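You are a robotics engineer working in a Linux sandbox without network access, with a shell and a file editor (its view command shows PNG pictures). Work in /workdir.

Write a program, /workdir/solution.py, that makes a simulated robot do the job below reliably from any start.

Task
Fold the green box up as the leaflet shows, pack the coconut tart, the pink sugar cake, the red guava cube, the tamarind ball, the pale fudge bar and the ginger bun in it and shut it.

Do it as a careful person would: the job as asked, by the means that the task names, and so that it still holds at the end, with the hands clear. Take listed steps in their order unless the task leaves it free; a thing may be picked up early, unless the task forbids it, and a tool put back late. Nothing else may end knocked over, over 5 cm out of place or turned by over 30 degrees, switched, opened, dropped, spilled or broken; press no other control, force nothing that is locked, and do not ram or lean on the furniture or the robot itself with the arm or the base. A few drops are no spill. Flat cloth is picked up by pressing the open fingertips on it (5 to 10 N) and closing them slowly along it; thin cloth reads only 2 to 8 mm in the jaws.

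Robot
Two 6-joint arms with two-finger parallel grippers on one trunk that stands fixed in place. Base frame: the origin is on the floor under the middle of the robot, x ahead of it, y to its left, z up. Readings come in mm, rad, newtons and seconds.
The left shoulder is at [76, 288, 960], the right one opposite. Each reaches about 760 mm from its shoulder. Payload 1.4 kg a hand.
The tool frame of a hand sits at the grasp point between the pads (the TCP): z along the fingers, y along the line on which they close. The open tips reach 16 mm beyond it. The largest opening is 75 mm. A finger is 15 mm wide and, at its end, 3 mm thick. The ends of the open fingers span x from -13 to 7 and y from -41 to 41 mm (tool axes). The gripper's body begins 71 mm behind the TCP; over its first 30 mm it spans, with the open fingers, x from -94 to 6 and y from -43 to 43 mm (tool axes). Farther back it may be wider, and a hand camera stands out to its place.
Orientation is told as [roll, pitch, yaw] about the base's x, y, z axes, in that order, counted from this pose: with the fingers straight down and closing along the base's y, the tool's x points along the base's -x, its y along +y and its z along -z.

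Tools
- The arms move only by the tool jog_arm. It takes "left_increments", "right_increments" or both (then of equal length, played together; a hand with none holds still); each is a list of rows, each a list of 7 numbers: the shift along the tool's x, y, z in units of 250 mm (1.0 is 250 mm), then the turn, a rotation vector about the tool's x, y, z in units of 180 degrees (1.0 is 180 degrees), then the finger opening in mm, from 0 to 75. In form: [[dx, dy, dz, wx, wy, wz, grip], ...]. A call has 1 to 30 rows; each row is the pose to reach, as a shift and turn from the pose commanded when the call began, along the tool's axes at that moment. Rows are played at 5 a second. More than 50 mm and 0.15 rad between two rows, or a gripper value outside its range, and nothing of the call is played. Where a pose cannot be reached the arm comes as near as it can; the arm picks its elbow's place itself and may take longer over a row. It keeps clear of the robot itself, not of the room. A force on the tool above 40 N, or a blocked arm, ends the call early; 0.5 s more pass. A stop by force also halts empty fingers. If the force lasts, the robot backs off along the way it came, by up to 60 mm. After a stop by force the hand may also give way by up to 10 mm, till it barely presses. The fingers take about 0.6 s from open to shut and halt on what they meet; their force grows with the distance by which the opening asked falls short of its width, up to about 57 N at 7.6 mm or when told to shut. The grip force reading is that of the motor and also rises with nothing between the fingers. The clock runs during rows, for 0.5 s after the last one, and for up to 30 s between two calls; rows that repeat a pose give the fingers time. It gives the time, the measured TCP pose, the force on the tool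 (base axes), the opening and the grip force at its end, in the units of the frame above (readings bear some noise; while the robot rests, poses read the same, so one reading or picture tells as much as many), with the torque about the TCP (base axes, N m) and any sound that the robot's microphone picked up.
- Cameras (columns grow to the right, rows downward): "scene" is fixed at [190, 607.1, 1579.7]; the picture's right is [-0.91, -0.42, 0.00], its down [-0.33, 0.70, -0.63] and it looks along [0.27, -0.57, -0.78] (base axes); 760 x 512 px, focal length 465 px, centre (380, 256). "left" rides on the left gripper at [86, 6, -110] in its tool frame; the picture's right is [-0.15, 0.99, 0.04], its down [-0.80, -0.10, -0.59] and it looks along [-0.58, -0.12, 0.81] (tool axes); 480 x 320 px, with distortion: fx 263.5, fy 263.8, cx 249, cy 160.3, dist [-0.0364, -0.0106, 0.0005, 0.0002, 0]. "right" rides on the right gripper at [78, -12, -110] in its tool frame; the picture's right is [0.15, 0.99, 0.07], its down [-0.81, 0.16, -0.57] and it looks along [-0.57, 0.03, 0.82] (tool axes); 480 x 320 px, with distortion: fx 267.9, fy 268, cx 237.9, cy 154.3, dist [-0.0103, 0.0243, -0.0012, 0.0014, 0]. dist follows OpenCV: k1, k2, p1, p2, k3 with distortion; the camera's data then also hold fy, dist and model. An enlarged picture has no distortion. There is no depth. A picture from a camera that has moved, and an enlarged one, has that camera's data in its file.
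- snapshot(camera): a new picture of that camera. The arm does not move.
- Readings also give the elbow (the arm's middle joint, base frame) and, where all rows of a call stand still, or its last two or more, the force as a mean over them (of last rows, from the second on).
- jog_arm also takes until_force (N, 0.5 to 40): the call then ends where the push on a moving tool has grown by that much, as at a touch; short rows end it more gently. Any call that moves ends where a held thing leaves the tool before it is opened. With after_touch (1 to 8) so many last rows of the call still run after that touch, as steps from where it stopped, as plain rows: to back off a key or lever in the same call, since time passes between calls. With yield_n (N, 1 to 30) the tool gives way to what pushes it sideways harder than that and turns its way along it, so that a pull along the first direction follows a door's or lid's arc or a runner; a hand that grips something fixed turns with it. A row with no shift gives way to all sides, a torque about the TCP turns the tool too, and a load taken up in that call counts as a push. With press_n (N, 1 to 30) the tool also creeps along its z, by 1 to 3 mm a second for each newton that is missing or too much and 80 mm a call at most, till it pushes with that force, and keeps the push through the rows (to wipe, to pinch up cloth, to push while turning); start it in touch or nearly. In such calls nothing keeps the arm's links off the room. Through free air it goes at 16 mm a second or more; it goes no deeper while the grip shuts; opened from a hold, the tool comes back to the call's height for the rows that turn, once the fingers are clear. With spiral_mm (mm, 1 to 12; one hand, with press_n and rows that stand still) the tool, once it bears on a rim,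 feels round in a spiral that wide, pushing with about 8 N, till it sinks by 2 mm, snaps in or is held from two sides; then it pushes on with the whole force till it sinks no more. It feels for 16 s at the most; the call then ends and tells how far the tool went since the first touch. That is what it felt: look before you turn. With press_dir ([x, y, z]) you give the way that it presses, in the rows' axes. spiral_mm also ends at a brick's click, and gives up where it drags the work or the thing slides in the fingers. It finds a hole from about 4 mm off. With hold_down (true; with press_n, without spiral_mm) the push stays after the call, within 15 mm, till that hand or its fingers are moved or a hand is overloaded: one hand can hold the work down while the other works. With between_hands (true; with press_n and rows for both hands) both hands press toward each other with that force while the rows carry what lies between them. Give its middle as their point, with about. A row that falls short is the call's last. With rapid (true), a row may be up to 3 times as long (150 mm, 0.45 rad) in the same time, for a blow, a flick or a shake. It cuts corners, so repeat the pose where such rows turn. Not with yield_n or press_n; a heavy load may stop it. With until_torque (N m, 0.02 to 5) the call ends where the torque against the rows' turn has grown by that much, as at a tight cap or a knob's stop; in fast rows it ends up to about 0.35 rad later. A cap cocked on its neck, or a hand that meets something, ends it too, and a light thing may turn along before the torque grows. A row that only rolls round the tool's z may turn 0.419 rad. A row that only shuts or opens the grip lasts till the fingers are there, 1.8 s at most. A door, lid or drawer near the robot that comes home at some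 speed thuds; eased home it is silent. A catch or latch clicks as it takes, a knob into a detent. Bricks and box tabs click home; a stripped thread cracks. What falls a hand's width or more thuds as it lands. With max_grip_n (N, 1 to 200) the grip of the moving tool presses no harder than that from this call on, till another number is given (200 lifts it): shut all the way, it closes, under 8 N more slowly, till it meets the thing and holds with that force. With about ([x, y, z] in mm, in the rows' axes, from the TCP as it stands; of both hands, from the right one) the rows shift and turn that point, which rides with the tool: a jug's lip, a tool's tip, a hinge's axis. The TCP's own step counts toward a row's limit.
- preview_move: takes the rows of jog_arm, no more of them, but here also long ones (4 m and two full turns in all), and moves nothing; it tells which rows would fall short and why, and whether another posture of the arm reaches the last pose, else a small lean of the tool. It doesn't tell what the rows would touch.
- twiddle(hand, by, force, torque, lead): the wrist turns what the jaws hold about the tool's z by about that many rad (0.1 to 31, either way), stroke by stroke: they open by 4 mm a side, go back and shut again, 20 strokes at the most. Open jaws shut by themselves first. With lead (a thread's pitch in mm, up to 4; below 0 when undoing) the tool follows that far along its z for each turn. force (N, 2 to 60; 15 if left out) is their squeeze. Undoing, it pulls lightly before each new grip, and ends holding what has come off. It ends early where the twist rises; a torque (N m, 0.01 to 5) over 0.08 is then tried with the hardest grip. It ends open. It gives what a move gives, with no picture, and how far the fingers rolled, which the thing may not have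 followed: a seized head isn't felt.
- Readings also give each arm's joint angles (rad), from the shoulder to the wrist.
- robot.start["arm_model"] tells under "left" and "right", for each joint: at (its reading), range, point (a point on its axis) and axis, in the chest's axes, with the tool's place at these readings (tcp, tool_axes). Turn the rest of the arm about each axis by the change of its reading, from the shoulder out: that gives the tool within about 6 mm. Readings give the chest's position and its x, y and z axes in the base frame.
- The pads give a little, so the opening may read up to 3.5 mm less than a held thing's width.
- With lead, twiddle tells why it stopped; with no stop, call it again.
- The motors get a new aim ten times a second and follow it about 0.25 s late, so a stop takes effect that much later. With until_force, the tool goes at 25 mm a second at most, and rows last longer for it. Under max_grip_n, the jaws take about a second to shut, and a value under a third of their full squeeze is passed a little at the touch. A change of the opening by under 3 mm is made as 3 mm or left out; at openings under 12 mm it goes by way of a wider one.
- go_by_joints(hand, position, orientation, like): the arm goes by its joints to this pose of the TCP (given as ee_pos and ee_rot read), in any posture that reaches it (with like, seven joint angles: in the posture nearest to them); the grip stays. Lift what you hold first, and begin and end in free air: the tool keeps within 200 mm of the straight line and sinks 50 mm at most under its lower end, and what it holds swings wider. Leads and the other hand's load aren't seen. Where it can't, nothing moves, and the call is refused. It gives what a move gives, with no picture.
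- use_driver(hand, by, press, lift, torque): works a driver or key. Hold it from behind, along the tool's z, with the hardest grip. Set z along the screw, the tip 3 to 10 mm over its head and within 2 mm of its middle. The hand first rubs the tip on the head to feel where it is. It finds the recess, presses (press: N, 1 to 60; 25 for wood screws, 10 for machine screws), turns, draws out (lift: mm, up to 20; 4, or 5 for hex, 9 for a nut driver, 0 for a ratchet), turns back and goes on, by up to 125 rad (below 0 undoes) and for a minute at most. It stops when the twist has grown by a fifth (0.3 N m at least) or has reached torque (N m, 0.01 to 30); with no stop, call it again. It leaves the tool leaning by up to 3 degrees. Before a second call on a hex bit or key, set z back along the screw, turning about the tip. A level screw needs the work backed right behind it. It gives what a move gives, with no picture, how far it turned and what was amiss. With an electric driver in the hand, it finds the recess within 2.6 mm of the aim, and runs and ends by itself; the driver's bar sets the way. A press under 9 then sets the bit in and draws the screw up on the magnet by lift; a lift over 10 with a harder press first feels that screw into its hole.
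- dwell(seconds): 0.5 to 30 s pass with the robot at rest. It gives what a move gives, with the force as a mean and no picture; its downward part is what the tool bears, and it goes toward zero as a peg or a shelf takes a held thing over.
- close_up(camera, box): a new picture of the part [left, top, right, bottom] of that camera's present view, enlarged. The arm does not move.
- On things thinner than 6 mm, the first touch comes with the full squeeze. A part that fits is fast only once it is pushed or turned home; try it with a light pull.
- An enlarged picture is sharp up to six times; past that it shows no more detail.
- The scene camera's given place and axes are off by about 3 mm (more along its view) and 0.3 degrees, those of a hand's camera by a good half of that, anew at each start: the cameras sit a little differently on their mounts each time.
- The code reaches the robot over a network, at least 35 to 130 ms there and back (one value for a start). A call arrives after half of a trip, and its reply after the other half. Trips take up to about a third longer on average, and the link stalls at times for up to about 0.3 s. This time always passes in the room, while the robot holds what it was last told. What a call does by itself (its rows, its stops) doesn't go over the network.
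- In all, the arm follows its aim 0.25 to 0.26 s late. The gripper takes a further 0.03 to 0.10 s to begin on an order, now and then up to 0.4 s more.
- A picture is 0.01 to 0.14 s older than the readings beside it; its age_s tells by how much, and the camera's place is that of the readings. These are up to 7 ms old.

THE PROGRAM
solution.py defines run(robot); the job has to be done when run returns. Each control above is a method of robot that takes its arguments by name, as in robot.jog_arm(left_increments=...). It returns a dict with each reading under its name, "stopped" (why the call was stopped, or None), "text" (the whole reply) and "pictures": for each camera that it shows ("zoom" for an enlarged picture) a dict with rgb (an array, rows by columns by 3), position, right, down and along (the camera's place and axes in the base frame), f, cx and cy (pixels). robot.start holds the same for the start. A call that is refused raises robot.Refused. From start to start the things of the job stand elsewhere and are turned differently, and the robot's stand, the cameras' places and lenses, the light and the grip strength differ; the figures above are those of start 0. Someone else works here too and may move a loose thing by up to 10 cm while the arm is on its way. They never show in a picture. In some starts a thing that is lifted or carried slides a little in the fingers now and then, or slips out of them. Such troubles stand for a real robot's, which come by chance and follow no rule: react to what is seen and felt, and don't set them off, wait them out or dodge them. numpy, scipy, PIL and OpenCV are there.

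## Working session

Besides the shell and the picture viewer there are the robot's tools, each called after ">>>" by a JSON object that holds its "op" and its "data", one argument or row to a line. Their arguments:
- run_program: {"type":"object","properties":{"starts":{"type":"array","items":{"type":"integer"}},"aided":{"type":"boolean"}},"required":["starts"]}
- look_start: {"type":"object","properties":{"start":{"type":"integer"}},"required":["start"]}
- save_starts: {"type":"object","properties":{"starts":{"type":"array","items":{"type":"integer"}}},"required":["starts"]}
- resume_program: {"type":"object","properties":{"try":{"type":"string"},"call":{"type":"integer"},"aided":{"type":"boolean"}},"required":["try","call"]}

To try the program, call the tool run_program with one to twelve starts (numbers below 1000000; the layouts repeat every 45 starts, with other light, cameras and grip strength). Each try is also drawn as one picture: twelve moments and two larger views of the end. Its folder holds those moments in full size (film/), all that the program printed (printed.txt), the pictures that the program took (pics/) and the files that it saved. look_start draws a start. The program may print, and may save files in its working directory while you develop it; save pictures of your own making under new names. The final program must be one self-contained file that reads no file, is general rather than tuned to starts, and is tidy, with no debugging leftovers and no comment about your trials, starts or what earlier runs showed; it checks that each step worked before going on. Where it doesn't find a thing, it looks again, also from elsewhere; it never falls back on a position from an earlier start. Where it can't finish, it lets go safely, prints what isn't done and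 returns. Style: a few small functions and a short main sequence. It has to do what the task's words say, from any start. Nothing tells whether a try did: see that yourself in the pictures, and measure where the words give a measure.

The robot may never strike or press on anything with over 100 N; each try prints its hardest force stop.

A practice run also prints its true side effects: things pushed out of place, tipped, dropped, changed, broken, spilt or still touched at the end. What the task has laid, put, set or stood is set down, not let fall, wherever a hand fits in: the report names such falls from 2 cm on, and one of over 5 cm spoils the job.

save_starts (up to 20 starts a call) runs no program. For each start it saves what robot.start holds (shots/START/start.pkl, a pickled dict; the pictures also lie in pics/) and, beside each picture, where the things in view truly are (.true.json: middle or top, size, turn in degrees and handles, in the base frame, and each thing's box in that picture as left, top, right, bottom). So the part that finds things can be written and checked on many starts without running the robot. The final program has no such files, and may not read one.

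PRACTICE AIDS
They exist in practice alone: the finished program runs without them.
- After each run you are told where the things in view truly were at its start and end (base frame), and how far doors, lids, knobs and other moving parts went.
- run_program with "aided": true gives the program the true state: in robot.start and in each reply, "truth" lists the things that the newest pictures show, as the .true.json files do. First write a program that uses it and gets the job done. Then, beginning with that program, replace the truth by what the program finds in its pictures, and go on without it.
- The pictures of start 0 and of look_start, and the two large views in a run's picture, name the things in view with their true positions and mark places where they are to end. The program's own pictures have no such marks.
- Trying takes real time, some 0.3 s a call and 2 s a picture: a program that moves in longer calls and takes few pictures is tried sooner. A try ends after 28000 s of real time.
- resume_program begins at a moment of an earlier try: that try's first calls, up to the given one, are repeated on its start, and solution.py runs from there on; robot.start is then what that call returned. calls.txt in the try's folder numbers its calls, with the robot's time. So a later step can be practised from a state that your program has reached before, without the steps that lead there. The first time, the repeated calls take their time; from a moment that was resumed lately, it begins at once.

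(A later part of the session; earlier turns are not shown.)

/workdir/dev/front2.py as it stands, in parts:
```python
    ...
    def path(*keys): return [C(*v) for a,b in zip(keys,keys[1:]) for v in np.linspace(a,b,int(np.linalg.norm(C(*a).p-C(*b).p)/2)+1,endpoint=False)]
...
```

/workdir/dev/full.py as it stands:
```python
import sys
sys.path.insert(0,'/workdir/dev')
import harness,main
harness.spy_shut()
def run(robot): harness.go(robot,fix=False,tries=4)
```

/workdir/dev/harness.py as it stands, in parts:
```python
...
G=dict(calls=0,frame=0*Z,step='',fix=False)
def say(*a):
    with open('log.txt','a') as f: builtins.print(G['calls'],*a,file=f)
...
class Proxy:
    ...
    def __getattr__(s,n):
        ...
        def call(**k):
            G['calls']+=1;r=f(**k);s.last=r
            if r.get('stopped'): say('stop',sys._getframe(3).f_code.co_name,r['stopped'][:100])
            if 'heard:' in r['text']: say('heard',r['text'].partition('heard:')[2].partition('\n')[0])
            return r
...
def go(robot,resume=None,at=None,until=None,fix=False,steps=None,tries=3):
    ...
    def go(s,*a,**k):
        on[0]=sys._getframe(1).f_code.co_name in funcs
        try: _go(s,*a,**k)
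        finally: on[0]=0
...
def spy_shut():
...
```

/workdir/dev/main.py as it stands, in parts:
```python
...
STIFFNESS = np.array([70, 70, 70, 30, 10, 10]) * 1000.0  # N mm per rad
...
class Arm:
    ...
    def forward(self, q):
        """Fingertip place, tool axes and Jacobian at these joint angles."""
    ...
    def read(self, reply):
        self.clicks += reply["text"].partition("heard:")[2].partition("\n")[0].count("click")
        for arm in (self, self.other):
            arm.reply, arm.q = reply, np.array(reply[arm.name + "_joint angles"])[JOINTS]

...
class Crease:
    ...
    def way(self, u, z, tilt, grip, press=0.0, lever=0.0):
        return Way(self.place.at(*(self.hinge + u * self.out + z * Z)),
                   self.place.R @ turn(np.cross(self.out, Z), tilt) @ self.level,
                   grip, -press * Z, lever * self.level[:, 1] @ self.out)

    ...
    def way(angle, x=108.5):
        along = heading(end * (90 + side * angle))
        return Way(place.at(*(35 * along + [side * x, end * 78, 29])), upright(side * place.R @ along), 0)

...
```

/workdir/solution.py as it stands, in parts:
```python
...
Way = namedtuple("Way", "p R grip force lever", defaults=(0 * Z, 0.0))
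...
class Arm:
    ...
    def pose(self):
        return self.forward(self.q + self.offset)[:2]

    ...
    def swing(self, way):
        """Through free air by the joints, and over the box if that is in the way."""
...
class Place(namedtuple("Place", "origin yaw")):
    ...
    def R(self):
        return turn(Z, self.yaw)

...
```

```bash
cd /workdir/dev && cat dry2.py; echo ------; cat dry3.py
```

```text
import sys;sys.path.insert(0,'/workdir/dev')
import main,pickle,traceback
from main import *
BODY=np.array([(x,y,z) for x in(-94,6) for y in(-43,43) for z in(-71,-101)]+[(x,y,z) for x in(66,106) for y in(-20,20) for z in(-100,-130)]+[(-90,y,-47) for y in(-26,26)])-TIP
class Rb:
    Refused=KeyError
    start=pickle.load(open(f'/workdir/shots/{sys.argv[1]}/start.pkl','rb'))
    def __getattr__(s,n): return lambda **k:s.start
def play(s,path,options,others=None):
    if others:
        for a,b in zip(path,others): play(s,[a],{});play(s.other,[b],{})
        return
    where='>'.join([f'{f.name}:{f.lineno}' for f in traceback.extract_stack() if 'main' in f.filename and f.lineno>260][-2:]);rec['n']+=1
    po,Ro=s.other.pose();wo=po+Ro@([-44,0,-166]-TIP);bo=po+BODY@Ro.T
    for q,way in path:
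        p,R,_=s.forward(q+s.offset);w=p+R@([-44,0,-166]-TIP);b=p+BODY@R.T
        for k,v in(('wrists',np.linalg.norm(w-wo)),('z',b[:,2].min()-box.state[2]),('hands',np.linalg.norm(b[:,None]-bo,axis=2).min()),('plate',min(np.linalg.norm(np.maximum(0,b[:,::2]-[165,850]),axis=1).min(),np.linalg.norm(np.maximum(0,w[::2]-[165,850]))-45))): rec[k]=min(rec.get(k,(1e9,)),(round(v),where))
    s.aim,s.way=path[-1];s.q=s.command=s.aim;s.clicks=2
Arm.play=play
Arm.width=property(lambda s:9 if any(f.name in('back_wall_up','lock_tabs') for f in traceback.extract_stack()) else 60 if traceback.extract_stack()[-2].name=='stroke' else 40 if any(f.name=='pack' for f in traceback.extract_stack()) else 2.5)
def cal(arm,state,ways):
    for w in itertools.islice(ways,20): arm.swing(w)

_n=[0]
def lidlook(s,k):
    if k.get('choices'):
        _n[0]+=len(k['choices'])==4
        for n,a in zip(LID,LID_POSES[[0,1,1,3,3][_n[0]]]): s[n]=a
main.calibrate=cal;Box.look=lambda s,*a,**k:lidlook(s,k)
Rb.start['pictures']['zoom']=Rb.start['pictures']['scene']
r=Rb();box=Box(r);L,R=Arm(r,'left',box),Arm(r,'right',box);L.other,R.other=R,L
import json
T={}
for c in('scene','left','right'): T.update({t['name']:Sweet(t['name'],np.array(t['centre']),t['yaw'],True) for t in json.load(open(f'/workdir/shots/{sys.argv[1]}/pics/000_{c}.true.json'))['things'] if t['name'] in KINDS})
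main.sweets_in=lambda v,z:list(T.values())
_put=main.put
def put(R,way):
    s=min(T.values(),key=lambda s:apart(s.p,R.taken_at.p));T[s.name]=s._replace(p=way.p);_put(R,way)
main.put=put
main.packed=lambda l,b:(survey(l,b,(8,8),slant=5,side=100,distance=335),rest(l,.8),(sum(inside(b,s) for s in T.values()),np.array([(s.p-b.place.origin)@b.place.R for s in T.values() if inside(b,s)]*400).reshape(-1,3)))[2]
for st in STEPS:
    if st.__name__ in sys.argv[3:]: continue
    rec=dict(n=0)
    try: st(L,R,box)
    except Trouble as e: print('TROUBLE',e,[f'{f.name}:{f.lineno}' for f in traceback.extract_tb(e.__traceback__)][1:4])
    lim=dict(wrists=190,z=35,hands=70,plate=35)
    print(st.__name__,rec['n'],{k:v for k,v in rec.items() if k in lim and v[0]<lim[k]})
    if st.__name__ in sys.argv[2:3]: break
------
import sys;sys.path.insert(0,'/workdir/dev')
import main,pickle,traceback
from main import *
BODY=np.array([(x,y,z) for x in(-94,6) for y in(-43,43) for z in(-71,-101)]+[(x,y,z) for x in(66,106) for y in(-20,20) for z in(-100,-130)]+[(-90,y,-47) for y in(-26,26)])-TIP
class Rb:
    Refused=KeyError
    start=pickle.load(open(f'/workdir/shots/{sys.argv[1]}/start.pkl','rb'))
    def __getattr__(s,n): return lambda **k:s.start
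def play(s,path,options,others=None):
    if others:
        for a,b in zip(path,others): play(s,[a],{});play(s.other,[b],{})
        return
    s.aim,s.way=path[-1];s.q=s.command=s.aim;s.clicks=2;return
    where='>'.join([f'{f.name}:{f.lineno}' for f in traceback.extract_stack() if 'main' in f.filename and f.lineno>260][-2:]);rec['n']+=1
    po,Ro=s.other.pose();wo=po+Ro@([-44,0,-166]-TIP);bo=po+BODY@Ro.T
    for q,way in path:
        p,R,_=s.forward(q+s.offset);w=p+R@([-44,0,-166]-TIP);b=p+BODY@R.T
        for k,v in(('wrists',np.linalg.norm(w-wo)),('z',b[:,2].min()-box.state[2]),('hands',np.linalg.norm(b[:,None]-bo,axis=2).min()),('plate',min(np.linalg.norm(np.maximum(0,b[:,::2]-[165,850]),axis=1).min(),np.linalg.norm(np.maximum(0,w[::2]-[165,850]))-45))): rec[k]=min(rec.get(k,(1e9,)),(round(v),where))
    s.aim,s.way=path[-1];s.q=s.command=s.aim;s.clicks=2
Arm.play=play
Arm.width=property(lambda s:9 if any(f.name in('back_wall_up','lock_tabs') for f in traceback.extract_stack()) else 60 if traceback.extract_stack()[-2].name=='stroke' else 40 if any(f.name=='pack' for f in traceback.extract_stack()) else 2.5)
def cal(arm,state,ways):
    for w in itertools.islice(ways,20): arm.swing(w)
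main.calibrate=cal;Box.look=lambda *a,**k:None
Rb.start['pictures']['zoom']=Rb.start['pictures']['scene']
r=Rb();box=Box(r);L,R=Arm(r,'left',box),Arm(r,'right',box);L.other,R.other=R,L
import json
T={}
for c in('scene','left','right'): T.update({t['name']:Sweet(t['name'],np.array(t['centre']),t['yaw'],True) for t in json.load(open(f'/workdir/shots/{sys.argv[1]}/pics/000_{c}.true.json'))['things'] if t['name'] in KINDS})
main.sweets_in=lambda v,z:list(T.values())
_put=main.put
def put(R,way):
    s=min(T.values(),key=lambda s:apart(s.p,R.taken_at.p));T[s.name]=s._replace(p=way.p);_put(R,way)
main.put=put
main.packed=lambda l,b:(survey(l,b,(8,8),slant=5,side=100,distance=335),rest(l,.8),(sum(inside(b,s) for s in T.values()),np.array([(s.p-b.place.origin)@b.place.R for s in T.values() if inside(b,s)]*400).reshape(-1,3)))[2]

dice=np.random.default_rng(int(sys.argv[2]))
def cal(arm,state,ways):
    arm.offset=dice.normal(size=6)*[.007,.011,.011,.055,.022,.055];arm.shift=dice.normal(size=3)*[8,6,3]
    for w in itertools.islice(ways,4): arm.swing(w)

_n=[0]
def lidlook(s,k):
    if k.get('choices'):
        _n[0]+=len(k['choices'])==4
        for n,a in zip(LID,LID_POSES[[0,1,1,3,3][_n[0]]]): s[n]=a
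def look(s,*a,**k):
    lidlook(s,k)
    if not np.allclose(s.state[:4],getattr(s,'was',0)): s.state[[0,1,3]]+=dice.normal(size=3)*[4,4,1.2]
    s.was=s.state[:4].copy()
    if s['near side']>60 and s['front']<80: s['near side']=dice.uniform(78,86)
    if 60<s['back']+s['lid']<100: s['back'],s['lid']=dice.uniform(44,52),dice.uniform(22,42)
main.calibrate=cal;Box.look=look
for st in STEPS:
    try: st(L,R,box)
    except Trouble as e: print(*sys.argv[1:],st.__name__,e,[f'{f.name}:{f.lineno}' for f in traceback.extract_tb(e.__traceback__)][1:4],(L.offset*1000)[[3,5]].round(),(R.offset*1000)[[3,5]].round(),box.state[:4].round());break
```

```bash
cd /workdir/dev && python - <<'E'
s=open('dry2.py').read()
s=s.replace("    for q,way in path:\n        p,R,_=s.forward(q+s.offset);","    for q,way in path:\n        p,R,J=s.forward(q+s.offset);amp=np.linalg.norm((SG*TAU)@np.linalg.inv(J)[:,:3],axis=1).max();AMP[where,s.name]=max(AMP.get((where,s.name),(0,)),(round(amp),round(np.linalg.norm(way.force)),q.round(2).tolist()));")
s=s.replace("class Rb:","AMP={};SG=np.array(list(itertools.product((-1,1),repeat=6)));TAU=STIFFNESS*[4,24,14.5,14.5,13.5,12.5]/1000\nclass Rb:")
s+="\nprint(L.range.round(2).tolist())\nfor k,v in sorted(AMP.items(),key=lambda kv:-kv[1][0])[:24]: print(k,v)\n"
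open('dry4.py','w').write(s)
E
python dry4.py 0 | tail -25
```

```text
[[-2.58, 3.02], [-1.54, 2.06], [0.03, 3.05], [-1.54, 1.54], [0.03, 3.11], [-2.06, 2.06]]
('fetch:1410>view_of:1285', 'right') (87, 0, [0.1, 1.18, 0.42, 1.31, 1.58, 0.02])
('fetch:1412>pick:1335', 'right') (81, 0, [0.1, 1.18, 0.44, 1.29, 1.57, 0.0])
('transfer:1382>put:1367', 'right') (79, 0, [1.12, 1.26, 0.44, 1.13, 1.64, 0.21])
('front_wall_over:1131>clasp:1096', 'right') (71, 8, [0.96, 1.37, 0.46, 1.2, 1.49, 0.97])
('transfer:1382>put:1368', 'right') (69, 0, [1.12, 1.27, 0.47, 1.09, 1.64, 0.21])
('transfer:1382>put:1370', 'right') (56, 0, [1.03, 1.33, 0.52, 0.87, 1.57, -0.0])
('transfer:1382>put:1373', 'right') (52, 0, [1.13, 1.15, 0.55, 1.13, 1.64, 0.21])
('transfer:1389>grip:280', 'right') (52, 0, [1.13, 1.15, 0.55, 1.13, 1.64, 0.21])
('shut:1537>wings_in:1505', 'left') (52, 0, [-0.11, 1.25, 0.55, 1.49, 1.23, -0.56])
('put:1372>grip:280', 'right') (49, 0, [1.03, 1.35, 0.57, 0.81, 1.57, -0.0])
('fetch:1414>transfer:1380', 'right') (45, 0, [0.18, 1.31, 0.59, 0.71, 1.57, -0.0])
('front_wall_over:1137>lock_tabs:1105', 'right') (44, 0, [0.95, 1.29, 0.61, 1.15, 1.5, 0.96])
('fetch:1412>pick:1348', 'right') (43, 0, [0.18, 1.33, 0.62, 0.67, 1.57, -0.0])
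('pick:1351>grip:280', 'right') (43, 0, [0.18, 1.33, 0.62, 0.67, 1.57, -0.0])
('fetch:1412>pick:1346', 'right') (42, 0, [0.18, 1.34, 0.62, 0.66, 1.57, -0.0])
('pick:1347>grip:280', 'right') (42, 0, [0.18, 1.34, 0.62, 0.66, 1.57, -0.0])
('back_wall_up:1164', 'left') (39, 0, [-0.43, 0.67, 1.96, 0.91, 0.11, -0.44])
('back_wall_up:1167', 'left') (39, 0, [-0.43, 0.67, 1.96, 0.91, 0.11, -0.44])
('pack:1422>rest:554', 'right') (38, 0, [1.05, 1.05, 0.66, 1.14, 1.63, 0.19])
('get_bearings:719', 'right') (36, 0, [0.79, 1.11, 0.68, 1.07, 1.23, -1.16])
('fold_up:829>catch:798', 'left') (31, 0, [-0.25, 1.15, 0.77, 1.39, 1.61, 1.32])
('lock_tabs:1116>release:941', 'right') (30, 0, [0.91, 1.04, 0.78, 1.32, 1.57, 0.91])
('fetch:1412>pick:1336', 'right') (29, 0, [0.05, 1.13, 0.81, 0.89, 1.38, -0.53])
('fold_up:829>catch:799', 'left') (28, 0, [-0.25, 1.16, 0.81, 1.34, 1.61, 1.32])
```

```bash
cd /workdir/dev && cat > x5.py <<'E'
import sys
sys.path.insert(0,'/workdir/dev')
import harness,main
from harness import *
def probe(L,R,box):
    for e in (0.9,0.7,0.55,0.46,0.38,0.33,0.38,0.46,0.6):
        q=np.array([-0.2,1.3-e/2,e,1.57-(1.3-e/2)+1.4-e,1.57,0]);q[3]=min(q[3],1.3)
        w=Way(*R.forward(q)[:2],40)
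        try: R.swing(w)
        except Trouble as t: say(str(t))
        say(e,R.q.round(2).tolist(),R.pose()[0].round(),R.reply['right_force'],R.reply['right_ft_torque'])
def run(robot):
    harness.go(robot,steps=[probe],tries=1)
E
cp x5.py ../solution.py
```

```text
(no output)
```

>>> {"op": "run_program", "data": {
  "starts": [90],
  "aided": true
}}

```text
start 90: the program ran to its end; ended at 10 s after 9 calls; force stops 0; side effects: none; picture: runs/150_start90/film.png
truly, at the start (base frame, mm): green box middle [428.0, 93.0, 738.0], turned 19.0 degrees; coconut tart middle [664.0, -187.0, 751.0], turned -24.0 degrees; green box inside top [427.0, 95.0, 739.0], turned 19.0 degrees; pink sugar cake middle [620.0, -255.0, 752.0], turned -53.0 degrees; red guava cube middle [514.0, -202.0, 752.0], turned 165.0 degrees; tamarind ball middle [566.0, -325.0, 753.0], turned 88.0 degrees; pale fudge bar middle [590.0, -146.0, 750.0], turned -166.0 degrees; ginger bun middle [499.0, -278.0, 752.0], turned 173.0 degrees; green box left side middle [307.0, 51.0, 738.0], turned to 0.0 degrees (shut 90.0, open 0.0); green box left back ear middle [273.0, 149.0, 738.0], turned to 0.0 degrees (shut 90.0, open 0.0); green box left front ear middle [341.0, -48.0, 738.0], turned to 0.0 degrees (shut 90.0, open 0.0); green box back wall middle [394.0, 191.0, 738.0], turned to -0.0 degrees (shut 90.0, open 0.0); green box front wall middle [462.0, -4.0, 738.0], turned to -0.0 degrees (shut 90.0, open 0.0); green box left lid wing middle [249.0, 248.0, 738.0], turned to 0.0 degrees (shut 90.0, open 0.0); green box wall top middle [470.0, -28.0, 738.0], turned to -0.0 degrees (shut 90.0, open 0.0); green box inner wall middle [478.0, -51.0, 738.0],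 turned to 0.0 degrees (shut 90.0, open 0.0)
truly, at the end (base frame, mm): green box middle [428.0, 93.0, 738.0], turned 19.0 degrees; coconut tart middle [664.0, -187.0, 751.0], turned -24.0 degrees; green box inside top [427.0, 95.0, 739.0], turned 19.0 degrees; pink sugar cake middle [620.0, -255.0, 752.0], turned -53.0 degrees; red guava cube middle [514.0, -202.0, 752.0], turned 165.0 degrees; tamarind ball middle [566.0, -325.0, 753.0], turned 88.0 degrees; pale fudge bar middle [590.0, -146.0, 750.0], turned -166.0 degrees; ginger bun middle [499.0, -278.0, 752.0], turned 173.0 degrees; green box left side middle [307.0, 51.0, 738.0], turned to 0.0 degrees (shut 90.0, open 0.0); green box left back ear middle [273.0, 149.0, 738.0], turned to 0.0 degrees (shut 90.0, open 0.0); green box left front ear middle [341.0, -48.0, 738.0], turned to 0.0 degrees (shut 90.0, open 0.0); baking tray middle [572.0, -225.0, 740.0], turned -33.0 degrees; green box back wall middle [394.0, 191.0, 738.0], turned to -0.0 degrees (shut 90.0, open 0.0); green box front wall middle [462.0, -4.0, 738.0], turned to -0.0 degrees (shut 90.0, open 0.0); green box left lid wing middle [249.0, 248.0, 738.0], turned to 0.0 degrees (shut 90.0, open 0.0); green box wall top middle [470.0, -28.0, 738.0], turned to -0.0 degrees (shut 90.0, open 0.0)
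truly, parts that move: green box left side turns from 90 (shut) to 0 (open) degrees: 0 at the start, 0 to 0 on the way, 0 at the end; green box left back ear turns from 90 (shut) to 0 (open) degrees: 0 at the start, 0 to 0 on the way, 0 at the end; green box left front ear turns from 90 (shut) to 0 (open) degrees: 0 at the start, 0 to 0 on the way, 0 at the end; green box back wall turns from 90 (shut) to 0 (open) degrees: -0 at the start, -0 to -0 on the way, -0 at the end; green box front wall turns from 90 (shut) to 0 (open) degrees: -0 at the start, -0 to -0 on the way, -0 at the end; green box left lid wing turns from 90 (shut) to 0 (open) degrees: 0 at the start, 0 to 0 on the way, 0 at the end; green box wall top turns from 90 (shut) to 0 (open) degrees: -0 at the start, -0 to -0 on the way, -0 at the end; green box inner wall turns from 90 (shut) to 0 (open) degrees: 0 at the start, 0 to 0 on the way, 0 at the end
```

```bash
cd /workdir && cut -c1-250 runs/150_start90/log.txt
```

```text
0 STEP probe t 0.0 real 0
1 0.9 [-0.2, 0.85, 0.91, 1.21, 1.57, -0.0] [ 519. -396.  885.] [-6.6, 1.2, -0.4] [0.08, 0.06, -0.07]
2 0.7 [-0.2, 0.94, 0.72, 1.29, 1.57, -0.0] [ 538. -396.  894.] [-14.2, 2.6, -3.4] [-0.08, -0.09, 0.04]
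3 0.55 [-0.2, 1.01, 0.57, 1.31, 1.57, -0.0] [ 559. -402.  897.] [-11.5, 2.2, -3.3] [0.02, -0.01, 0.1]
4 0.46 [-0.2, 1.06, 0.48, 1.3, 1.57, 0.0] [ 578. -404.  900.] [-10.7, 2.4, -2.3] [-0.05, 0.1, 0.09]
5 0.38 [-0.2, 1.08, 0.44, 1.29, 1.57, 0.0] [ 586. -406.  901.] [0.2, -0.5, 1.3] [-0.04, 0.08, 0.07]
6 0.33 [-0.2, 1.11, 0.38, 1.29, 1.57, -0.0] [ 594. -408.  904.] [-7.2, 2.2, -1.4] [0.06, 0.0, -0.08]
7 0.38 [-0.2, 1.11, 0.42, 1.3, 1.57, 0.0] [ 585. -406.  891.] [-11.0, 2.6, -2.3] [0.0, -0.08, 0.1]
8 0.46 [-0.2, 1.08, 0.48, 1.3, 1.57, 0.0] [ 574. -405.  889.] [11.1, -2.7, 1.1] [0.06, 0.01, -0.04]
9 0.6 [-0.2, 1.01, 0.6, 1.3, 1.57, -0.0] [ 557. -401.  892.] [14.4, -3.3, 2.4] [0.03, 0.06, -0.03]
9 END real 6
```

```bash
cd /workdir/dev && python - <<'E'
s=open('harness.py').read()
s=s.replace("""say('stop',sys._getframe(3).f_code.co_name,r['stopped'][:100])""","""say('stop',[f'{f.name}:{f.lineno}' for f in traceback.extract_stack() if 'main' in f.filename and f.lineno>290][-1:],r['stopped'][11:85],r['left_force'],r['right_force'],r['left_gripper_width'],r['right_gripper_width'])""")
s+='''
def mark(*names):
    for name in names:
        def g(*a,f=getattr(main,name),name=name,**k):
            L=G['L'];pickle.dump((L,L.other,L.box,G['calls'],G['frame']),open('at%d.pkl'%G['calls'],'wb'));say('mark',name);return f(*a,**k)
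        g.__name__=name;setattr(main,name,g)
'''
open('harness.py','w').write(s)
s=open('full.py').read()
if 'mark' not in s: open('full.py','w').write(s.replace("harness.spy_shut()\n","harness.spy_shut();harness.mark('clasp','lock_tabs')\n"))
E
cp full.py ../solution.py; python -c "import harness"
```

```text
(no output)
```

>>> {"op": "run_program", "data": {
  "starts": [90,93,91,95,98,99,101,102],
  "aided": true
}}

```text
start 90: the program ran to its end; ended at 1815 s after 879 calls; force stops 1, the hardest at 40 N; side effects: sweet sugar cake broken; picture: runs/151_start90/film.png
truly, at the start (base frame, mm): green box middle [428.0, 93.0, 738.0], turned 19.0 degrees; coconut tart middle [664.0, -187.0, 751.0], turned -24.0 degrees; green box inside top [427.0, 95.0, 739.0], turned 19.0 degrees; pink sugar cake middle [620.0, -255.0, 752.0], turned -53.0 degrees; red guava cube middle [514.0, -202.0, 752.0], turned 165.0 degrees; tamarind ball middle [566.0, -325.0, 753.0], turned 88.0 degrees; pale fudge bar middle [590.0, -146.0, 750.0], turned -166.0 degrees; ginger bun middle [499.0, -278.0, 752.0], turned 173.0 degrees; green box left side middle [307.0, 51.0, 738.0], turned to 0.0 degrees (shut 90.0, open 0.0); green box left back ear middle [273.0, 149.0, 738.0], turned to 0.0 degrees (shut 90.0, open 0.0); green box left front ear middle [341.0, -48.0, 738.0], turned to 0.0 degrees (shut 90.0, open 0.0); green box back wall middle [394.0, 191.0, 738.0], turned to -0.0 degrees (shut 90.0, open 0.0); green box front wall middle [462.0, -4.0, 738.0], turned to -0.0 degrees (shut 90.0, open 0.0); green box left lid wing middle [249.0, 248.0, 738.0], turned to 0.0 degrees (shut 90.0, open 0.0); green box wall top middle [470.0, -28.0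, 738.0], turned to -0.0 degrees (shut 90.0, open 0.0); green box inner wall middle [478.0, -51.0, 738.0], turned to 0.0 degrees (shut 90.0, open 0.0)
truly, at the end (base frame, mm): green box inside top [416.0, 199.0, 739.0], turned 63.0 degrees; green box back wall middle [344.0, 236.0, 760.0], turned to 88.1 degrees (shut 90.0, open 0.0); green box right lid wing middle [460.0, 292.0, 761.0], turned to 87.5 degrees (shut 90.0, open 0.0); green box right side middle [466.0, 293.0, 760.0], turned to 90.0 degrees (shut 90.0, open 0.0); green box lid middle [412.0, 201.0, 777.0], turned to 94.5 degrees (shut 90.0, open 0.0)
truly, parts that move: green box left side turns from 90 (shut) to 0 (open) degrees: 0 at the start, 0 to 135.9 on the way, 89.6 at the end; green box left back ear turns from 90 (shut) to 0 (open) degrees: 0 at the start, -2.2 to 149.9 on the way, 89 at the end; green box left front ear turns from 90 (shut) to 0 (open) degrees: 0 at the start, -2.1 to 148.4 on the way, 89.6 at the end; green box back wall turns from 90 (shut) to 0 (open) degrees: -0 at the start, -0.4 to 88.6 on the way, 88.1 at the end; green box front wall turns from 90 (shut) to 0 (open) degrees: -0 at the start, -0.9 to 91.1 on the way, 89.4 at the end; green box left lid wing turns from 90 (shut) to 0 (open) degrees: 0 at the start, 0 to 99.8 on the way, 87.4 at the end; green box wall top turns from 90 (shut) to 0 (open) degrees: -0 at the start, -0.1 to 98.7 on the way, 79.9 at the end; green box inner wall turns from 90 (shut) to 0 (open) degrees: 0 at the start, 0 to 111.6 on the way, 99 at the end

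start 93: the program ran to its end; ended at 2195 s after 1153 calls; force stops 0; side effects: none; picture: runs/151_start93/film.png
truly, at the start (base frame, mm): green box middle [376.0, 155.0, 751.0], turned 4.0 degrees; coconut tart middle [526.0, -44.0, 764.0], turned 29.0 degrees; green box inside top [376.0, 157.0, 752.0], turned 4.0 degrees; pink sugar cake middle [627.0, -163.0, 764.0], turned 77.0 degrees; red guava cube middle [493.0, -156.0, 766.0], turned 115.0 degrees; tamarind ball middle [541.0, -110.0, 767.0], turned 178.0 degrees; pale fudge bar middle [462.0, -115.0, 764.0], turned 30.0 degrees; ginger bun middle [564.0, -185.0, 764.0], turned 91.0 degrees; green box left side middle [248.0, 146.0, 751.0], turned to 0.0 degrees (shut 90.0, open 0.0); green box left front ear middle [256.0, 41.0, 751.0], turned to 0.0 degrees (shut 90.0, open 0.0); green box front wall middle [383.0, 52.0, 751.0], turned to -0.0 degrees (shut 90.0, open 0.0); green box wall top middle [385.0, 27.0, 751.0], turned to -0.0 degrees (shut 90.0, open 0.0); green box left back ear middle [241.0, 248.0, 751.0], turned to 0.0 degrees (shut 90.0, open 0.0); green box inner wall middle [387.0, 3.0, 751.0], turned to 0.0 degrees (shut 90.0, open 0.0); baking tray middle [535.0, -133.0, 753.0], turned 42.0 degrees; green box back wall middle [368.0, 258.0, 751.0], turned to -0.0 degrees (shut 90.0, open 0.0)
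truly, at the end (base frame, mm): green box inside top [408.0, 208.0, 752.0], turned 70.0 degrees; green box back wall middle [333.0, 235.0, 773.0], turned to 90.3 degrees (shut 90.0, open 0.0); green box right lid wing middle [444.0, 304.0, 777.0], turned to 87.3 degrees (shut 90.0, open 0.0); green box right side middle [447.0, 307.0, 773.0], turned to 89.1 degrees (shut 90.0, open 0.0); green box lid middle [405.0, 209.0, 793.0], turned to 90.3 degrees (shut 90.0, open 0.0); green box wall top middle [483.0, 180.0, 795.0], turned to 80.5 degrees (shut 90.0, open 0.0); green box lid flap middle [474.0, 183.0, 775.0], turned to 98.0 degrees (shut 90.0, open 0.0)
truly, parts that move: green box left side turns from 90 (shut) to 0 (open) degrees: 0 at the start, 0 to 133.8 on the way, 89.1 at the end; green box left front ear turns from 90 (shut) to 0 (open) degrees: 0 at the start, -0.8 to 149.2 on the way, 89.9 at the end; green box front wall turns from 90 (shut) to 0 (open) degrees: -0 at the start, -3.4 to 91.2 on the way, 89.4 at the end; green box wall top turns from 90 (shut) to 0 (open) degrees: -0 at the start, -0.1 to 98.6 on the way, 80.5 at the end; green box left back ear turns from 90 (shut) to 0 (open) degrees: 0 at the start, -1.3 to 148.7 on the way, 88.7 at the end; green box inner wall turns from 90 (shut) to 0 (open) degrees: 0 at the start, 0 to 106.2 on the way, 98.4 at the end; green box back wall turns from 90 (shut) to 0 (open) degrees: -0 at the start, -0.8 to 90.4 on the way, 90.3 at the end; green box left lid wing turns from 90 (shut) to 0 (open) degrees: 0 at the start, 0 to 114.9 on the way, 87.3 at the end

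start 91: the program ran to its end; ended at 1702 s after 885 calls; force stops 1, the hardest at 52 N; side effects: none; picture: runs/151_start91/film.png
truly, at the start (base frame, mm): green box middle [449.0, 225.0, 746.0], turned 10.0 degrees; coconut tart middle [386.0, -222.0, 760.0], turned -132.0 degrees; green box inside top [449.0, 227.0, 748.0], turned 10.0 degrees; pink sugar cake middle [368.0, -57.0, 761.0], turned -103.0 degrees; red guava cube middle [454.0, -130.0, 761.0], turned 2.0 degrees; tamarind ball middle [367.0, -112.0, 764.0], turned -85.0 degrees; pale fudge bar middle [455.0, -214.0, 759.0], turned 110.0 degrees; ginger bun middle [439.0, -22.0, 761.0], turned 80.0 degrees; green box left side middle [323.0, 202.0, 746.0], turned to 0.0 degrees (shut 90.0, open 0.0); green box left front ear middle [342.0, 99.0, 746.0], turned to 0.0 degrees (shut 90.0, open 0.0); green box left back ear middle [305.0, 303.0, 746.0], turned to 0.0 degrees (shut 90.0, open 0.0); green box front wall middle [468.0, 124.0, 746.0], turned to -0.0 degrees (shut 90.0, open 0.0); green box wall top middle [472.0, 99.0, 746.0], turned to -0.0 degrees (shut 90.0, open 0.0); green box inner wall middle [477.0, 75.0, 746.0], turned to 0.0 degrees (shut 90.0, open 0.0); green box back wall middle [431.0, 327.0, 746.0], turned to -0.0 degrees (shut 90.0, open 0.0); green box left lid wing middle [296.0, 405.0, 746.0], turned to 0.0 degrees (shut 90.0, open 0.0)
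truly, at the end (base frame, mm): green box inside top [424.0, 208.0, 748.0], turned 63.0 degrees; green box back wall middle [353.0, 245.0, 768.0], turned to 89.9 degrees (shut 90.0, open 0.0); green box right lid wing middle [470.0, 300.0, 769.0], turned to 87.5 degrees (shut 90.0, open 0.0); green box right side middle [474.0, 302.0, 768.0], turned to 89.9 degrees (shut 90.0, open 0.0); green box lid middle [421.0, 210.0, 786.0], turned to 92.7 degrees (shut 90.0, open 0.0); baking tray middle [424.0, -113.0, 749.0], turned -179.0 degrees; green box wall top middle [495.0, 172.0, 790.0], turned to 80.2 degrees (shut 90.0, open 0.0)
truly, parts that move: green box left side turns from 90 (shut) to 0 (open) degrees: 0 at the start, 0 to 138.1 on the way, 89.4 at the end; green box left front ear turns from 90 (shut) to 0 (open) degrees: 0 at the start, -5.4 to 149.6 on the way, 89.5 at the end; green box left back ear turns from 90 (shut) to 0 (open) degrees: 0 at the start, -5.6 to 148.1 on the way, 88.8 at the end; green box front wall turns from 90 (shut) to 0 (open) degrees: -0 at the start, -1.8 to 91.5 on the way, 89.4 at the end; green box wall top turns from 90 (shut) to 0 (open) degrees: -0 at the start, -0.1 to 98.6 on the way, 80.2 at the end; green box inner wall turns from 90 (shut) to 0 (open) degrees: 0 at the start, 0 to 107.8 on the way, 98.7 at the end; green box back wall turns from 90 (shut) to 0 (open) degrees: -0 at the start, -0.8 to 90.5 on the way, 89.9 at the end; green box left lid wing turns from 90 (shut) to 0 (open) degrees: 0 at the start, 0 to 97.8 on the way, 87.4 at the end

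start 95: the program ran to its end; ended at 1720 s after 907 calls; force stops 2, the hardest at 47 N; side effects: none; picture: runs/151_start95/film.png
truly, at the start (base frame, mm): green box middle [482.0, 181.0, 740.0], turned 26.0 degrees; coconut tart middle [365.0, -26.0, 753.0], turned -157.0 degrees; green box inside top [481.0, 183.0, 742.0], turned 26.0 degrees; pink sugar cake middle [304.0, -83.0, 754.0], turned 178.0 degrees; red guava cube middle [437.0, -91.0, 755.0], turned 1.0 degrees; tamarind ball middle [382.0, -137.0, 756.0], turned 46.0 degrees; pale fudge bar middle [454.0, -145.0, 754.0], turned -97.0 degrees; ginger bun middle [408.0, -201.0, 755.0], turned -24.0 degrees; baking tray middle [390.0, -123.0, 743.0], turned -137.0 degrees; green box left side middle [367.0, 124.0, 740.0], turned to 0.0 degrees (shut 90.0, open 0.0); green box left back ear middle [322.0, 216.0, 740.0], turned to 0.0 degrees (shut 90.0, open 0.0); green box left front ear middle [414.0, 30.0, 740.0], turned to 0.0 degrees (shut 90.0, open 0.0); green box left lid wing middle [286.0, 311.0, 740.0], turned to 0.0 degrees (shut 90.0, open 0.0); green box back wall middle [436.0, 274.0, 740.0], turned to -0.0 degrees (shut 90.0, open 0.0); green box front wall middle [528.0, 88.0, 740.0], turned to -0.0 degrees (shut 90.0, open 0.0); green box wall top middle [539.0, 66.0, 740.0], turned to -0.0 degrees (shut 90.0, open 0.0)
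truly, at the end (base frame, mm): green box inside top [399.0, 200.0, 742.0], turned 64.0 degrees; green box right back ear middle [368.0, 307.0, 762.0], turned to 92.4 degrees (shut 90.0, open 0.0); green box back wall middle [327.0, 235.0, 762.0], turned to 89.4 degrees (shut 90.0, open 0.0); green box right lid wing middle [443.0, 293.0, 763.0], turned to 87.4 degrees (shut 90.0, open 0.0); green box right side middle [448.0, 295.0, 762.0], turned to 89.5 degrees (shut 90.0, open 0.0); green box lid middle [396.0, 201.0, 780.0], turned to 93.2 degrees (shut 90.0, open 0.0); baking tray middle [390.0, -123.0, 743.0], turned -137.0 degrees; green box wall top middle [471.0, 164.0, 784.0], turned to 82.5 degrees (shut 90.0, open 0.0)
truly, parts that move: green box left side turns from 90 (shut) to 0 (open) degrees: 0 at the start, 0 to 135.6 on the way, 89.5 at the end; green box left back ear turns from 90 (shut) to 0 (open) degrees: 0 at the start, -1.8 to 148.3 on the way, 88.9 at the end; green box left front ear turns from 90 (shut) to 0 (open) degrees: 0 at the start, -1.7 to 150.2 on the way, 89.5 at the end; green box left lid wing turns from 90 (shut) to 0 (open) degrees: 0 at the start, 0 to 96.2 on the way, 87.4 at the end; green box back wall turns from 90 (shut) to 0 (open) degrees: -0 at the start, -0.9 to 90.4 on the way, 89.4 at the end; green box front wall turns from 90 (shut) to 0 (open) degrees: -0 at the start, -1.1 to 91.1 on the way, 89.4 at the end; green box wall top turns from 90 (shut) to 0 (open) degrees: -0 at the start, -0.1 to 98.7 on the way, 82.5 at the end; green box inner wall turns from 90 (shut) to 0 (open) degrees: 0 at the start, 0 to 111 on the way, 96.5 at the end

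start 98: the program ran to its end; ended at 1948 s after 1003 calls; force stops 0; side effects: none; picture: runs/151_start98/film.png
truly, at the start (base frame, mm): green box middle [430.0, 141.0, 749.0], turned -12.0 degrees; coconut tart middle [546.0, -231.0, 761.0], turned -2.0 degrees; green box inside top [430.0, 143.0, 750.0], turned -12.0 degrees; pink sugar cake middle [673.0, -105.0, 763.0], turned -110.0 degrees; red guava cube middle [628.0, -146.0, 764.0], turned -73.0 degrees; tamarind ball middle [654.0, -203.0, 765.0], turned 122.0 degrees; pale fudge bar middle [600.0, -297.0, 763.0], turned 15.0 degrees; ginger bun middle [712.0, -173.0, 763.0], turned -160.0 degrees; green box left front ear middle [283.0, 64.0, 749.0], turned to 0.0 degrees (shut 90.0, open 0.0); green box left side middle [304.0, 168.0, 749.0], turned to 0.0 degrees (shut 90.0, open 0.0); green box front wall middle [408.0, 40.0, 749.0], turned to -0.0 degrees (shut 90.0, open 0.0); green box wall top middle [403.0, 16.0, 749.0], turned to -0.0 degrees (shut 90.0, open 0.0); green box inner wall middle [398.0, -8.0, 749.0], turned to 0.0 degrees (shut 90.0, open 0.0); green box left back ear middle [326.0, 268.0, 749.0], turned to 0.0 degrees (shut 90.0, open 0.0); green box back wall middle [451.0, 242.0, 749.0], turned to -0.0 degrees (shut 90.0, open 0.0); green box right front ear middle [533.0, 12.0, 749.0], turned to 0.0 degrees (shut 90.0, open 0.0)
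truly, at the end (base frame, mm): green box inside top [409.0, 201.0, 750.0], turned 67.0 degrees; green box back wall middle [336.0, 232.0, 770.0], turned to 90.6 degrees (shut 90.0, open 0.0); green box right lid wing middle [449.0, 295.0, 773.0], turned to 87.4 degrees (shut 90.0, open 0.0); green box right side middle [453.0, 298.0, 770.0], turned to 89.2 degrees (shut 90.0, open 0.0); green box lid middle [406.0, 202.0, 789.0], turned to 91.4 degrees (shut 90.0, open 0.0)
truly, parts that move: green box left front ear turns from 90 (shut) to 0 (open) degrees: 0 at the start, -1 to 149.5 on the way, 89.5 at the end; green box left side turns from 90 (shut) to 0 (open) degrees: 0 at the start, 0 to 134.3 on the way, 89.2 at the end; green box front wall turns from 90 (shut) to 0 (open) degrees: -0 at the start, -2 to 91 on the way, 89.4 at the end; green box wall top turns from 90 (shut) to 0 (open) degrees: -0 at the start, -0.1 to 98.9 on the way, 80.3 at the end; green box inner wall turns from 90 (shut) to 0 (open) degrees: 0 at the start, 0 to 111.5 on the way, 98.6 at the end; green box left back ear turns from 90 (shut) to 0 (open) degrees: 0 at the start, -1.6 to 148.7 on the way, 88.8 at the end; green box back wall turns from 90 (shut) to 0 (open) degrees: -0 at the start, -0.9 to 90.6 on the way, 90.6 at the end; green box right front ear turns from 90 (shut) to 0 (open) degrees: 0 at the start, -36.6 to 150 on the way, 89.7 at the end

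start 99: the program ran to its end; ended at 1786 s after 920 calls; force stops 0; side effects: none; picture: runs/151_start99/film.png
truly, at the start (base frame, mm): green box middle [392.0, 101.0, 744.0], turned 13.0 degrees; coconut tart middle [536.0, -147.0, 757.0], turned 127.0 degrees; green box inside top [392.0, 102.0, 745.0], turned 13.0 degrees; pink sugar cake middle [569.0, -217.0, 758.0], turned 37.0 degrees; red guava cube middle [490.0, -241.0, 758.0], turned 95.0 degrees; tamarind ball middle [621.0, -266.0, 760.0], turned -51.0 degrees; pale fudge bar middle [468.0, -172.0, 756.0], turned 83.0 degrees; ginger bun middle [550.0, -311.0, 758.0], turned -107.0 degrees; green box left side middle [267.0, 72.0, 744.0], turned to 0.0 degrees (shut 90.0, open 0.0); green box left front ear middle [291.0, -31.0, 744.0], turned to 0.0 degrees (shut 90.0, open 0.0); green box left back ear middle [245.0, 172.0, 744.0], turned to 0.0 degrees (shut 90.0, open 0.0); green box front wall middle [415.0, 0.0, 744.0], turned to -0.0 degrees (shut 90.0, open 0.0); green box wall top middle [421.0, -24.0, 744.0], turned to -0.0 degrees (shut 90.0, open 0.0); green box back wall middle [369.0, 201.0, 744.0], turned to -0.0 degrees (shut 90.0, open 0.0); green box inner wall middle [426.0, -48.0, 744.0], turned to 0.0 degrees (shut 90.0, open 0.0); green box left lid wing middle [231.0, 273.0, 744.0], turned to 0.0 degrees (shut 90.0, open 0.0)
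truly, at the end (base frame, mm): green box inside top [400.0, 225.0, 745.0], turned 63.0 degrees; green box back wall middle [328.0, 262.0, 766.0], turned to 87.5 degrees (shut 90.0, open 0.0); green box right lid wing middle [444.0, 318.0, 767.0], turned to 87.5 degrees (shut 90.0, open 0.0); green box right side middle [450.0, 320.0, 766.0], turned to 89.8 degrees (shut 90.0, open 0.0); green box lid middle [395.0, 228.0, 784.0], turned to 95.1 degrees (shut 90.0, open 0.0); green box wall top middle [472.0, 189.0, 788.0], turned to 81.4 degrees (shut 90.0, open 0.0); green box lid flap middle [461.0, 195.0, 763.0], turned to 97.6 degrees (shut 90.0, open 0.0); baking tray middle [542.0, -222.0, 746.0], turned 23.0 degrees; green box inner wall middle [468.0, 191.0, 767.0], turned to 97.5 degrees (shut 90.0, open 0.0); green box left side middle [354.0, 129.0, 766.0], turned to 89.6 degrees (shut 90.0, open 0.0); green box front wall middle [475.0, 188.0, 766.0], turned to 89.4 degrees (shut 90.0, open 0.0)
truly, parts that move: green box left side turns from 90 (shut) to 0 (open) degrees: 0 at the start, 0 to 137.5 on the way, 89.6 at the end; green box left front ear turns from 90 (shut) to 0 (open) degrees: 0 at the start, -4.5 to 147.3 on the way, 89.5 at the end; green box left back ear turns from 90 (shut) to 0 (open) degrees: 0 at the start, -4.6 to 150 on the way, 89.2 at the end; green box front wall turns from 90 (shut) to 0 (open) degrees: -0 at the start, -0.6 to 90.9 on the way, 89.4 at the end; green box wall top turns from 90 (shut) to 0 (open) degrees: -0 at the start, -0.1 to 98.7 on the way, 81.4 at the end; green box back wall turns from 90 (shut) to 0 (open) degrees: -0 at the start, -0.3 to 89.8 on the way, 87.5 at the end; green box inner wall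 turns from 90 (shut) to 0 (open) degrees: 0 at the start, 0 to 100.6 on the way, 97.5 at the end; green box left lid wing turns from 90 (shut) to 0 (open) degrees: 0 at the start, 0 to 96.3 on the way, 87.4 at the end

start 101: the program ran to its end; ended at 1764 s after 924 calls; force stops 1, the hardest at 40 N; side effects: none; picture: runs/151_start101/film.png
truly, at the start (base frame, mm): green box middle [483.0, -34.0, 736.0], turned -19.0 degrees; coconut tart middle [554.0, -305.0, 749.0], turned -26.0 degrees; green box inside top [483.0, -32.0, 737.0], turned -19.0 degrees; pink sugar cake middle [610.0, -450.0, 751.0], turned 139.0 degrees; red guava cube middle [544.0, -375.0, 751.0], turned -14.0 degrees; tamarind ball middle [463.0, -406.0, 752.0], turned -29.0 degrees; pale fudge bar middle [465.0, -318.0, 750.0], turned -95.0 degrees; green box left side middle [361.0, 8.0, 736.0], turned to 0.0 degrees (shut 90.0, open 0.0); green box left front ear middle [327.0, -92.0, 736.0], turned to 0.0 degrees (shut 90.0, open 0.0); green box left back ear middle [395.0, 105.0, 736.0], turned to 0.0 degrees (shut 90.0, open 0.0); green box front wall middle [449.0, -131.0, 736.0], turned to -0.0 degrees (shut 90.0, open 0.0); green box wall top middle [441.0, -155.0, 736.0], turned to -0.0 degrees (shut 90.0, open 0.0); green box inner wall middle [433.0, -178.0, 736.0], turned to 0.0 degrees (shut 90.0, open 0.0); green box back wall middle [516.0, 64.0, 736.0], turned to -0.0 degrees (shut 90.0, open 0.0); green box left lid wing middle [437.0, 198.0, 736.0], turned to 0.0 degrees (shut 90.0, open 0.0); baking tray middle [525.0, -395.0, 739.0], turned 21.0 degrees
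truly, at the end (base frame, mm): green box inside top [431.0, 204.0, 737.0], turned 64.0 degrees; green box back wall middle [359.0, 240.0, 758.0], turned to 88.1 degrees (shut 90.0, open 0.0); baking tray middle [533.0, -389.0, 739.0], turned 19.0 degrees; green box right lid wing middle [474.0, 298.0, 759.0], turned to 87.5 degrees (shut 90.0, open 0.0); green box right side middle [480.0, 299.0, 758.0], turned to 89.9 degrees (shut 90.0, open 0.0); green box lid middle [426.0, 207.0, 775.0], turned to 94.5 degrees (shut 90.0, open 0.0)
truly, parts that move: green box left side turns from 90 (shut) to 0 (open) degrees: 0 at the start, 0 to 137.2 on the way, 89.6 at the end; green box left front ear turns from 90 (shut) to 0 (open) degrees: 0 at the start, -4 to 149.8 on the way, 89.5 at the end; green box left back ear turns from 90 (shut) to 0 (open) degrees: 0 at the start, -4.2 to 148.1 on the way, 88.8 at the end; green box front wall turns from 90 (shut) to 0 (open) degrees: -0 at the start, -3.7 to 91.5 on the way, 89.4 at the end; green box wall top turns from 90 (shut) to 0 (open) degrees: -0 at the start, -0.1 to 98.4 on the way, 80 at the end; green box inner wall turns from 90 (shut) to 0 (open) degrees: 0 at the start, 0 to 111.6 on the way, 98.9 at the end; green box back wall turns from 90 (shut) to 0 (open) degrees: -0 at the start, -0.8 to 90.6 on the way, 88.1 at the end; green box left lid wing turns from 90 (shut) to 0 (open) degrees: 0 at the start, 0 to 95 on the way, 87.4 at the end

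start 102: the program ran to its end; ended at 1745 s after 871 calls; force stops 0; side effects: none; picture: runs/151_start102/film.png
truly, at the start (base frame, mm): green box middle [471.0, 58.0, 732.0], turned 26.0 degrees; coconut tart middle [680.0, -335.0, 745.0], turned -158.0 degrees; green box inside top [471.0, 59.0, 734.0], turned 26.0 degrees; pink sugar cake middle [545.0, -337.0, 746.0], turned -179.0 degrees; red guava cube middle [605.0, -330.0, 747.0], turned -29.0 degrees; tamarind ball middle [540.0, -219.0, 749.0], turned 141.0 degrees; pale fudge bar middle [696.0, -247.0, 746.0], turned 143.0 degrees; ginger bun middle [622.0, -230.0, 746.0], turned -31.0 degrees; green box left back ear middle [311.0, 93.0, 732.0], turned to 0.0 degrees (shut 90.0, open 0.0); green box left side middle [356.0, 1.0, 732.0], turned to 0.0 degrees (shut 90.0, open 0.0); green box left lid wing middle [275.0, 189.0, 732.0], turned to 0.0 degrees (shut 90.0, open 0.0); green box left front ear middle [403.0, -93.0, 732.0], turned to 0.0 degrees (shut 90.0, open 0.0); green box back wall middle [426.0, 150.0, 732.0], turned to -0.0 degrees (shut 90.0, open 0.0); green box lid middle [383.0, 238.0, 732.0], turned to -0.0 degrees (shut 90.0, open 0.0); green box front wall middle [517.0, -35.0, 732.0], turned to -0.0 degrees (shut 90.0, open 0.0); green box wall top middle [528.0, -57.0, 732.0], turned to -0.0 degrees (shut 90.0, open 0.0)
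truly, at the end (base frame, mm): green box inside top [419.0, 203.0, 734.0], turned 64.0 degrees; green box back wall middle [347.0, 238.0, 754.0], turned to 90.2 degrees (shut 90.0, open 0.0); green box right lid wing middle [463.0, 296.0, 755.0], turned to 87.4 degrees (shut 90.0, open 0.0); green box right side middle [467.0, 299.0, 754.0], turned to 89.4 degrees (shut 90.0, open 0.0); green box lid middle [416.0, 205.0, 772.0], turned to 92.4 degrees (shut 90.0, open 0.0)
truly, parts that move: green box left back ear turns from 90 (shut) to 0 (open) degrees: 0 at the start, -0.8 to 148.5 on the way, 89.7 at the end; green box left side turns from 90 (shut) to 0 (open) degrees: 0 at the start, 0 to 133.3 on the way, 89.4 at the end; green box left lid wing turns from 90 (shut) to 0 (open) degrees: 0 at the start, 0 to 96.7 on the way, 87.4 at the end; green box left front ear turns from 90 (shut) to 0 (open) degrees: 0 at the start, -0.6 to 148.8 on the way, 89.5 at the end; green box back wall turns from 90 (shut) to 0 (open) degrees: -0 at the start, -0.9 to 90.6 on the way, 90.2 at the end; green box lid turns from 90 (shut) to 0 (open) degrees: -0 at the start, -1.1 to 92.4 on the way, 92.4 at the end; green box front wall turns from 90 (shut) to 0 (open) degrees: -0 at the start, -2.8 to 90.7 on the way, 89.4 at the end; green box wall top turns from 90 (shut) to 0 (open) degrees: -0 at the start, -0.1 to 98.5 on the way, 80.5 at the end
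```

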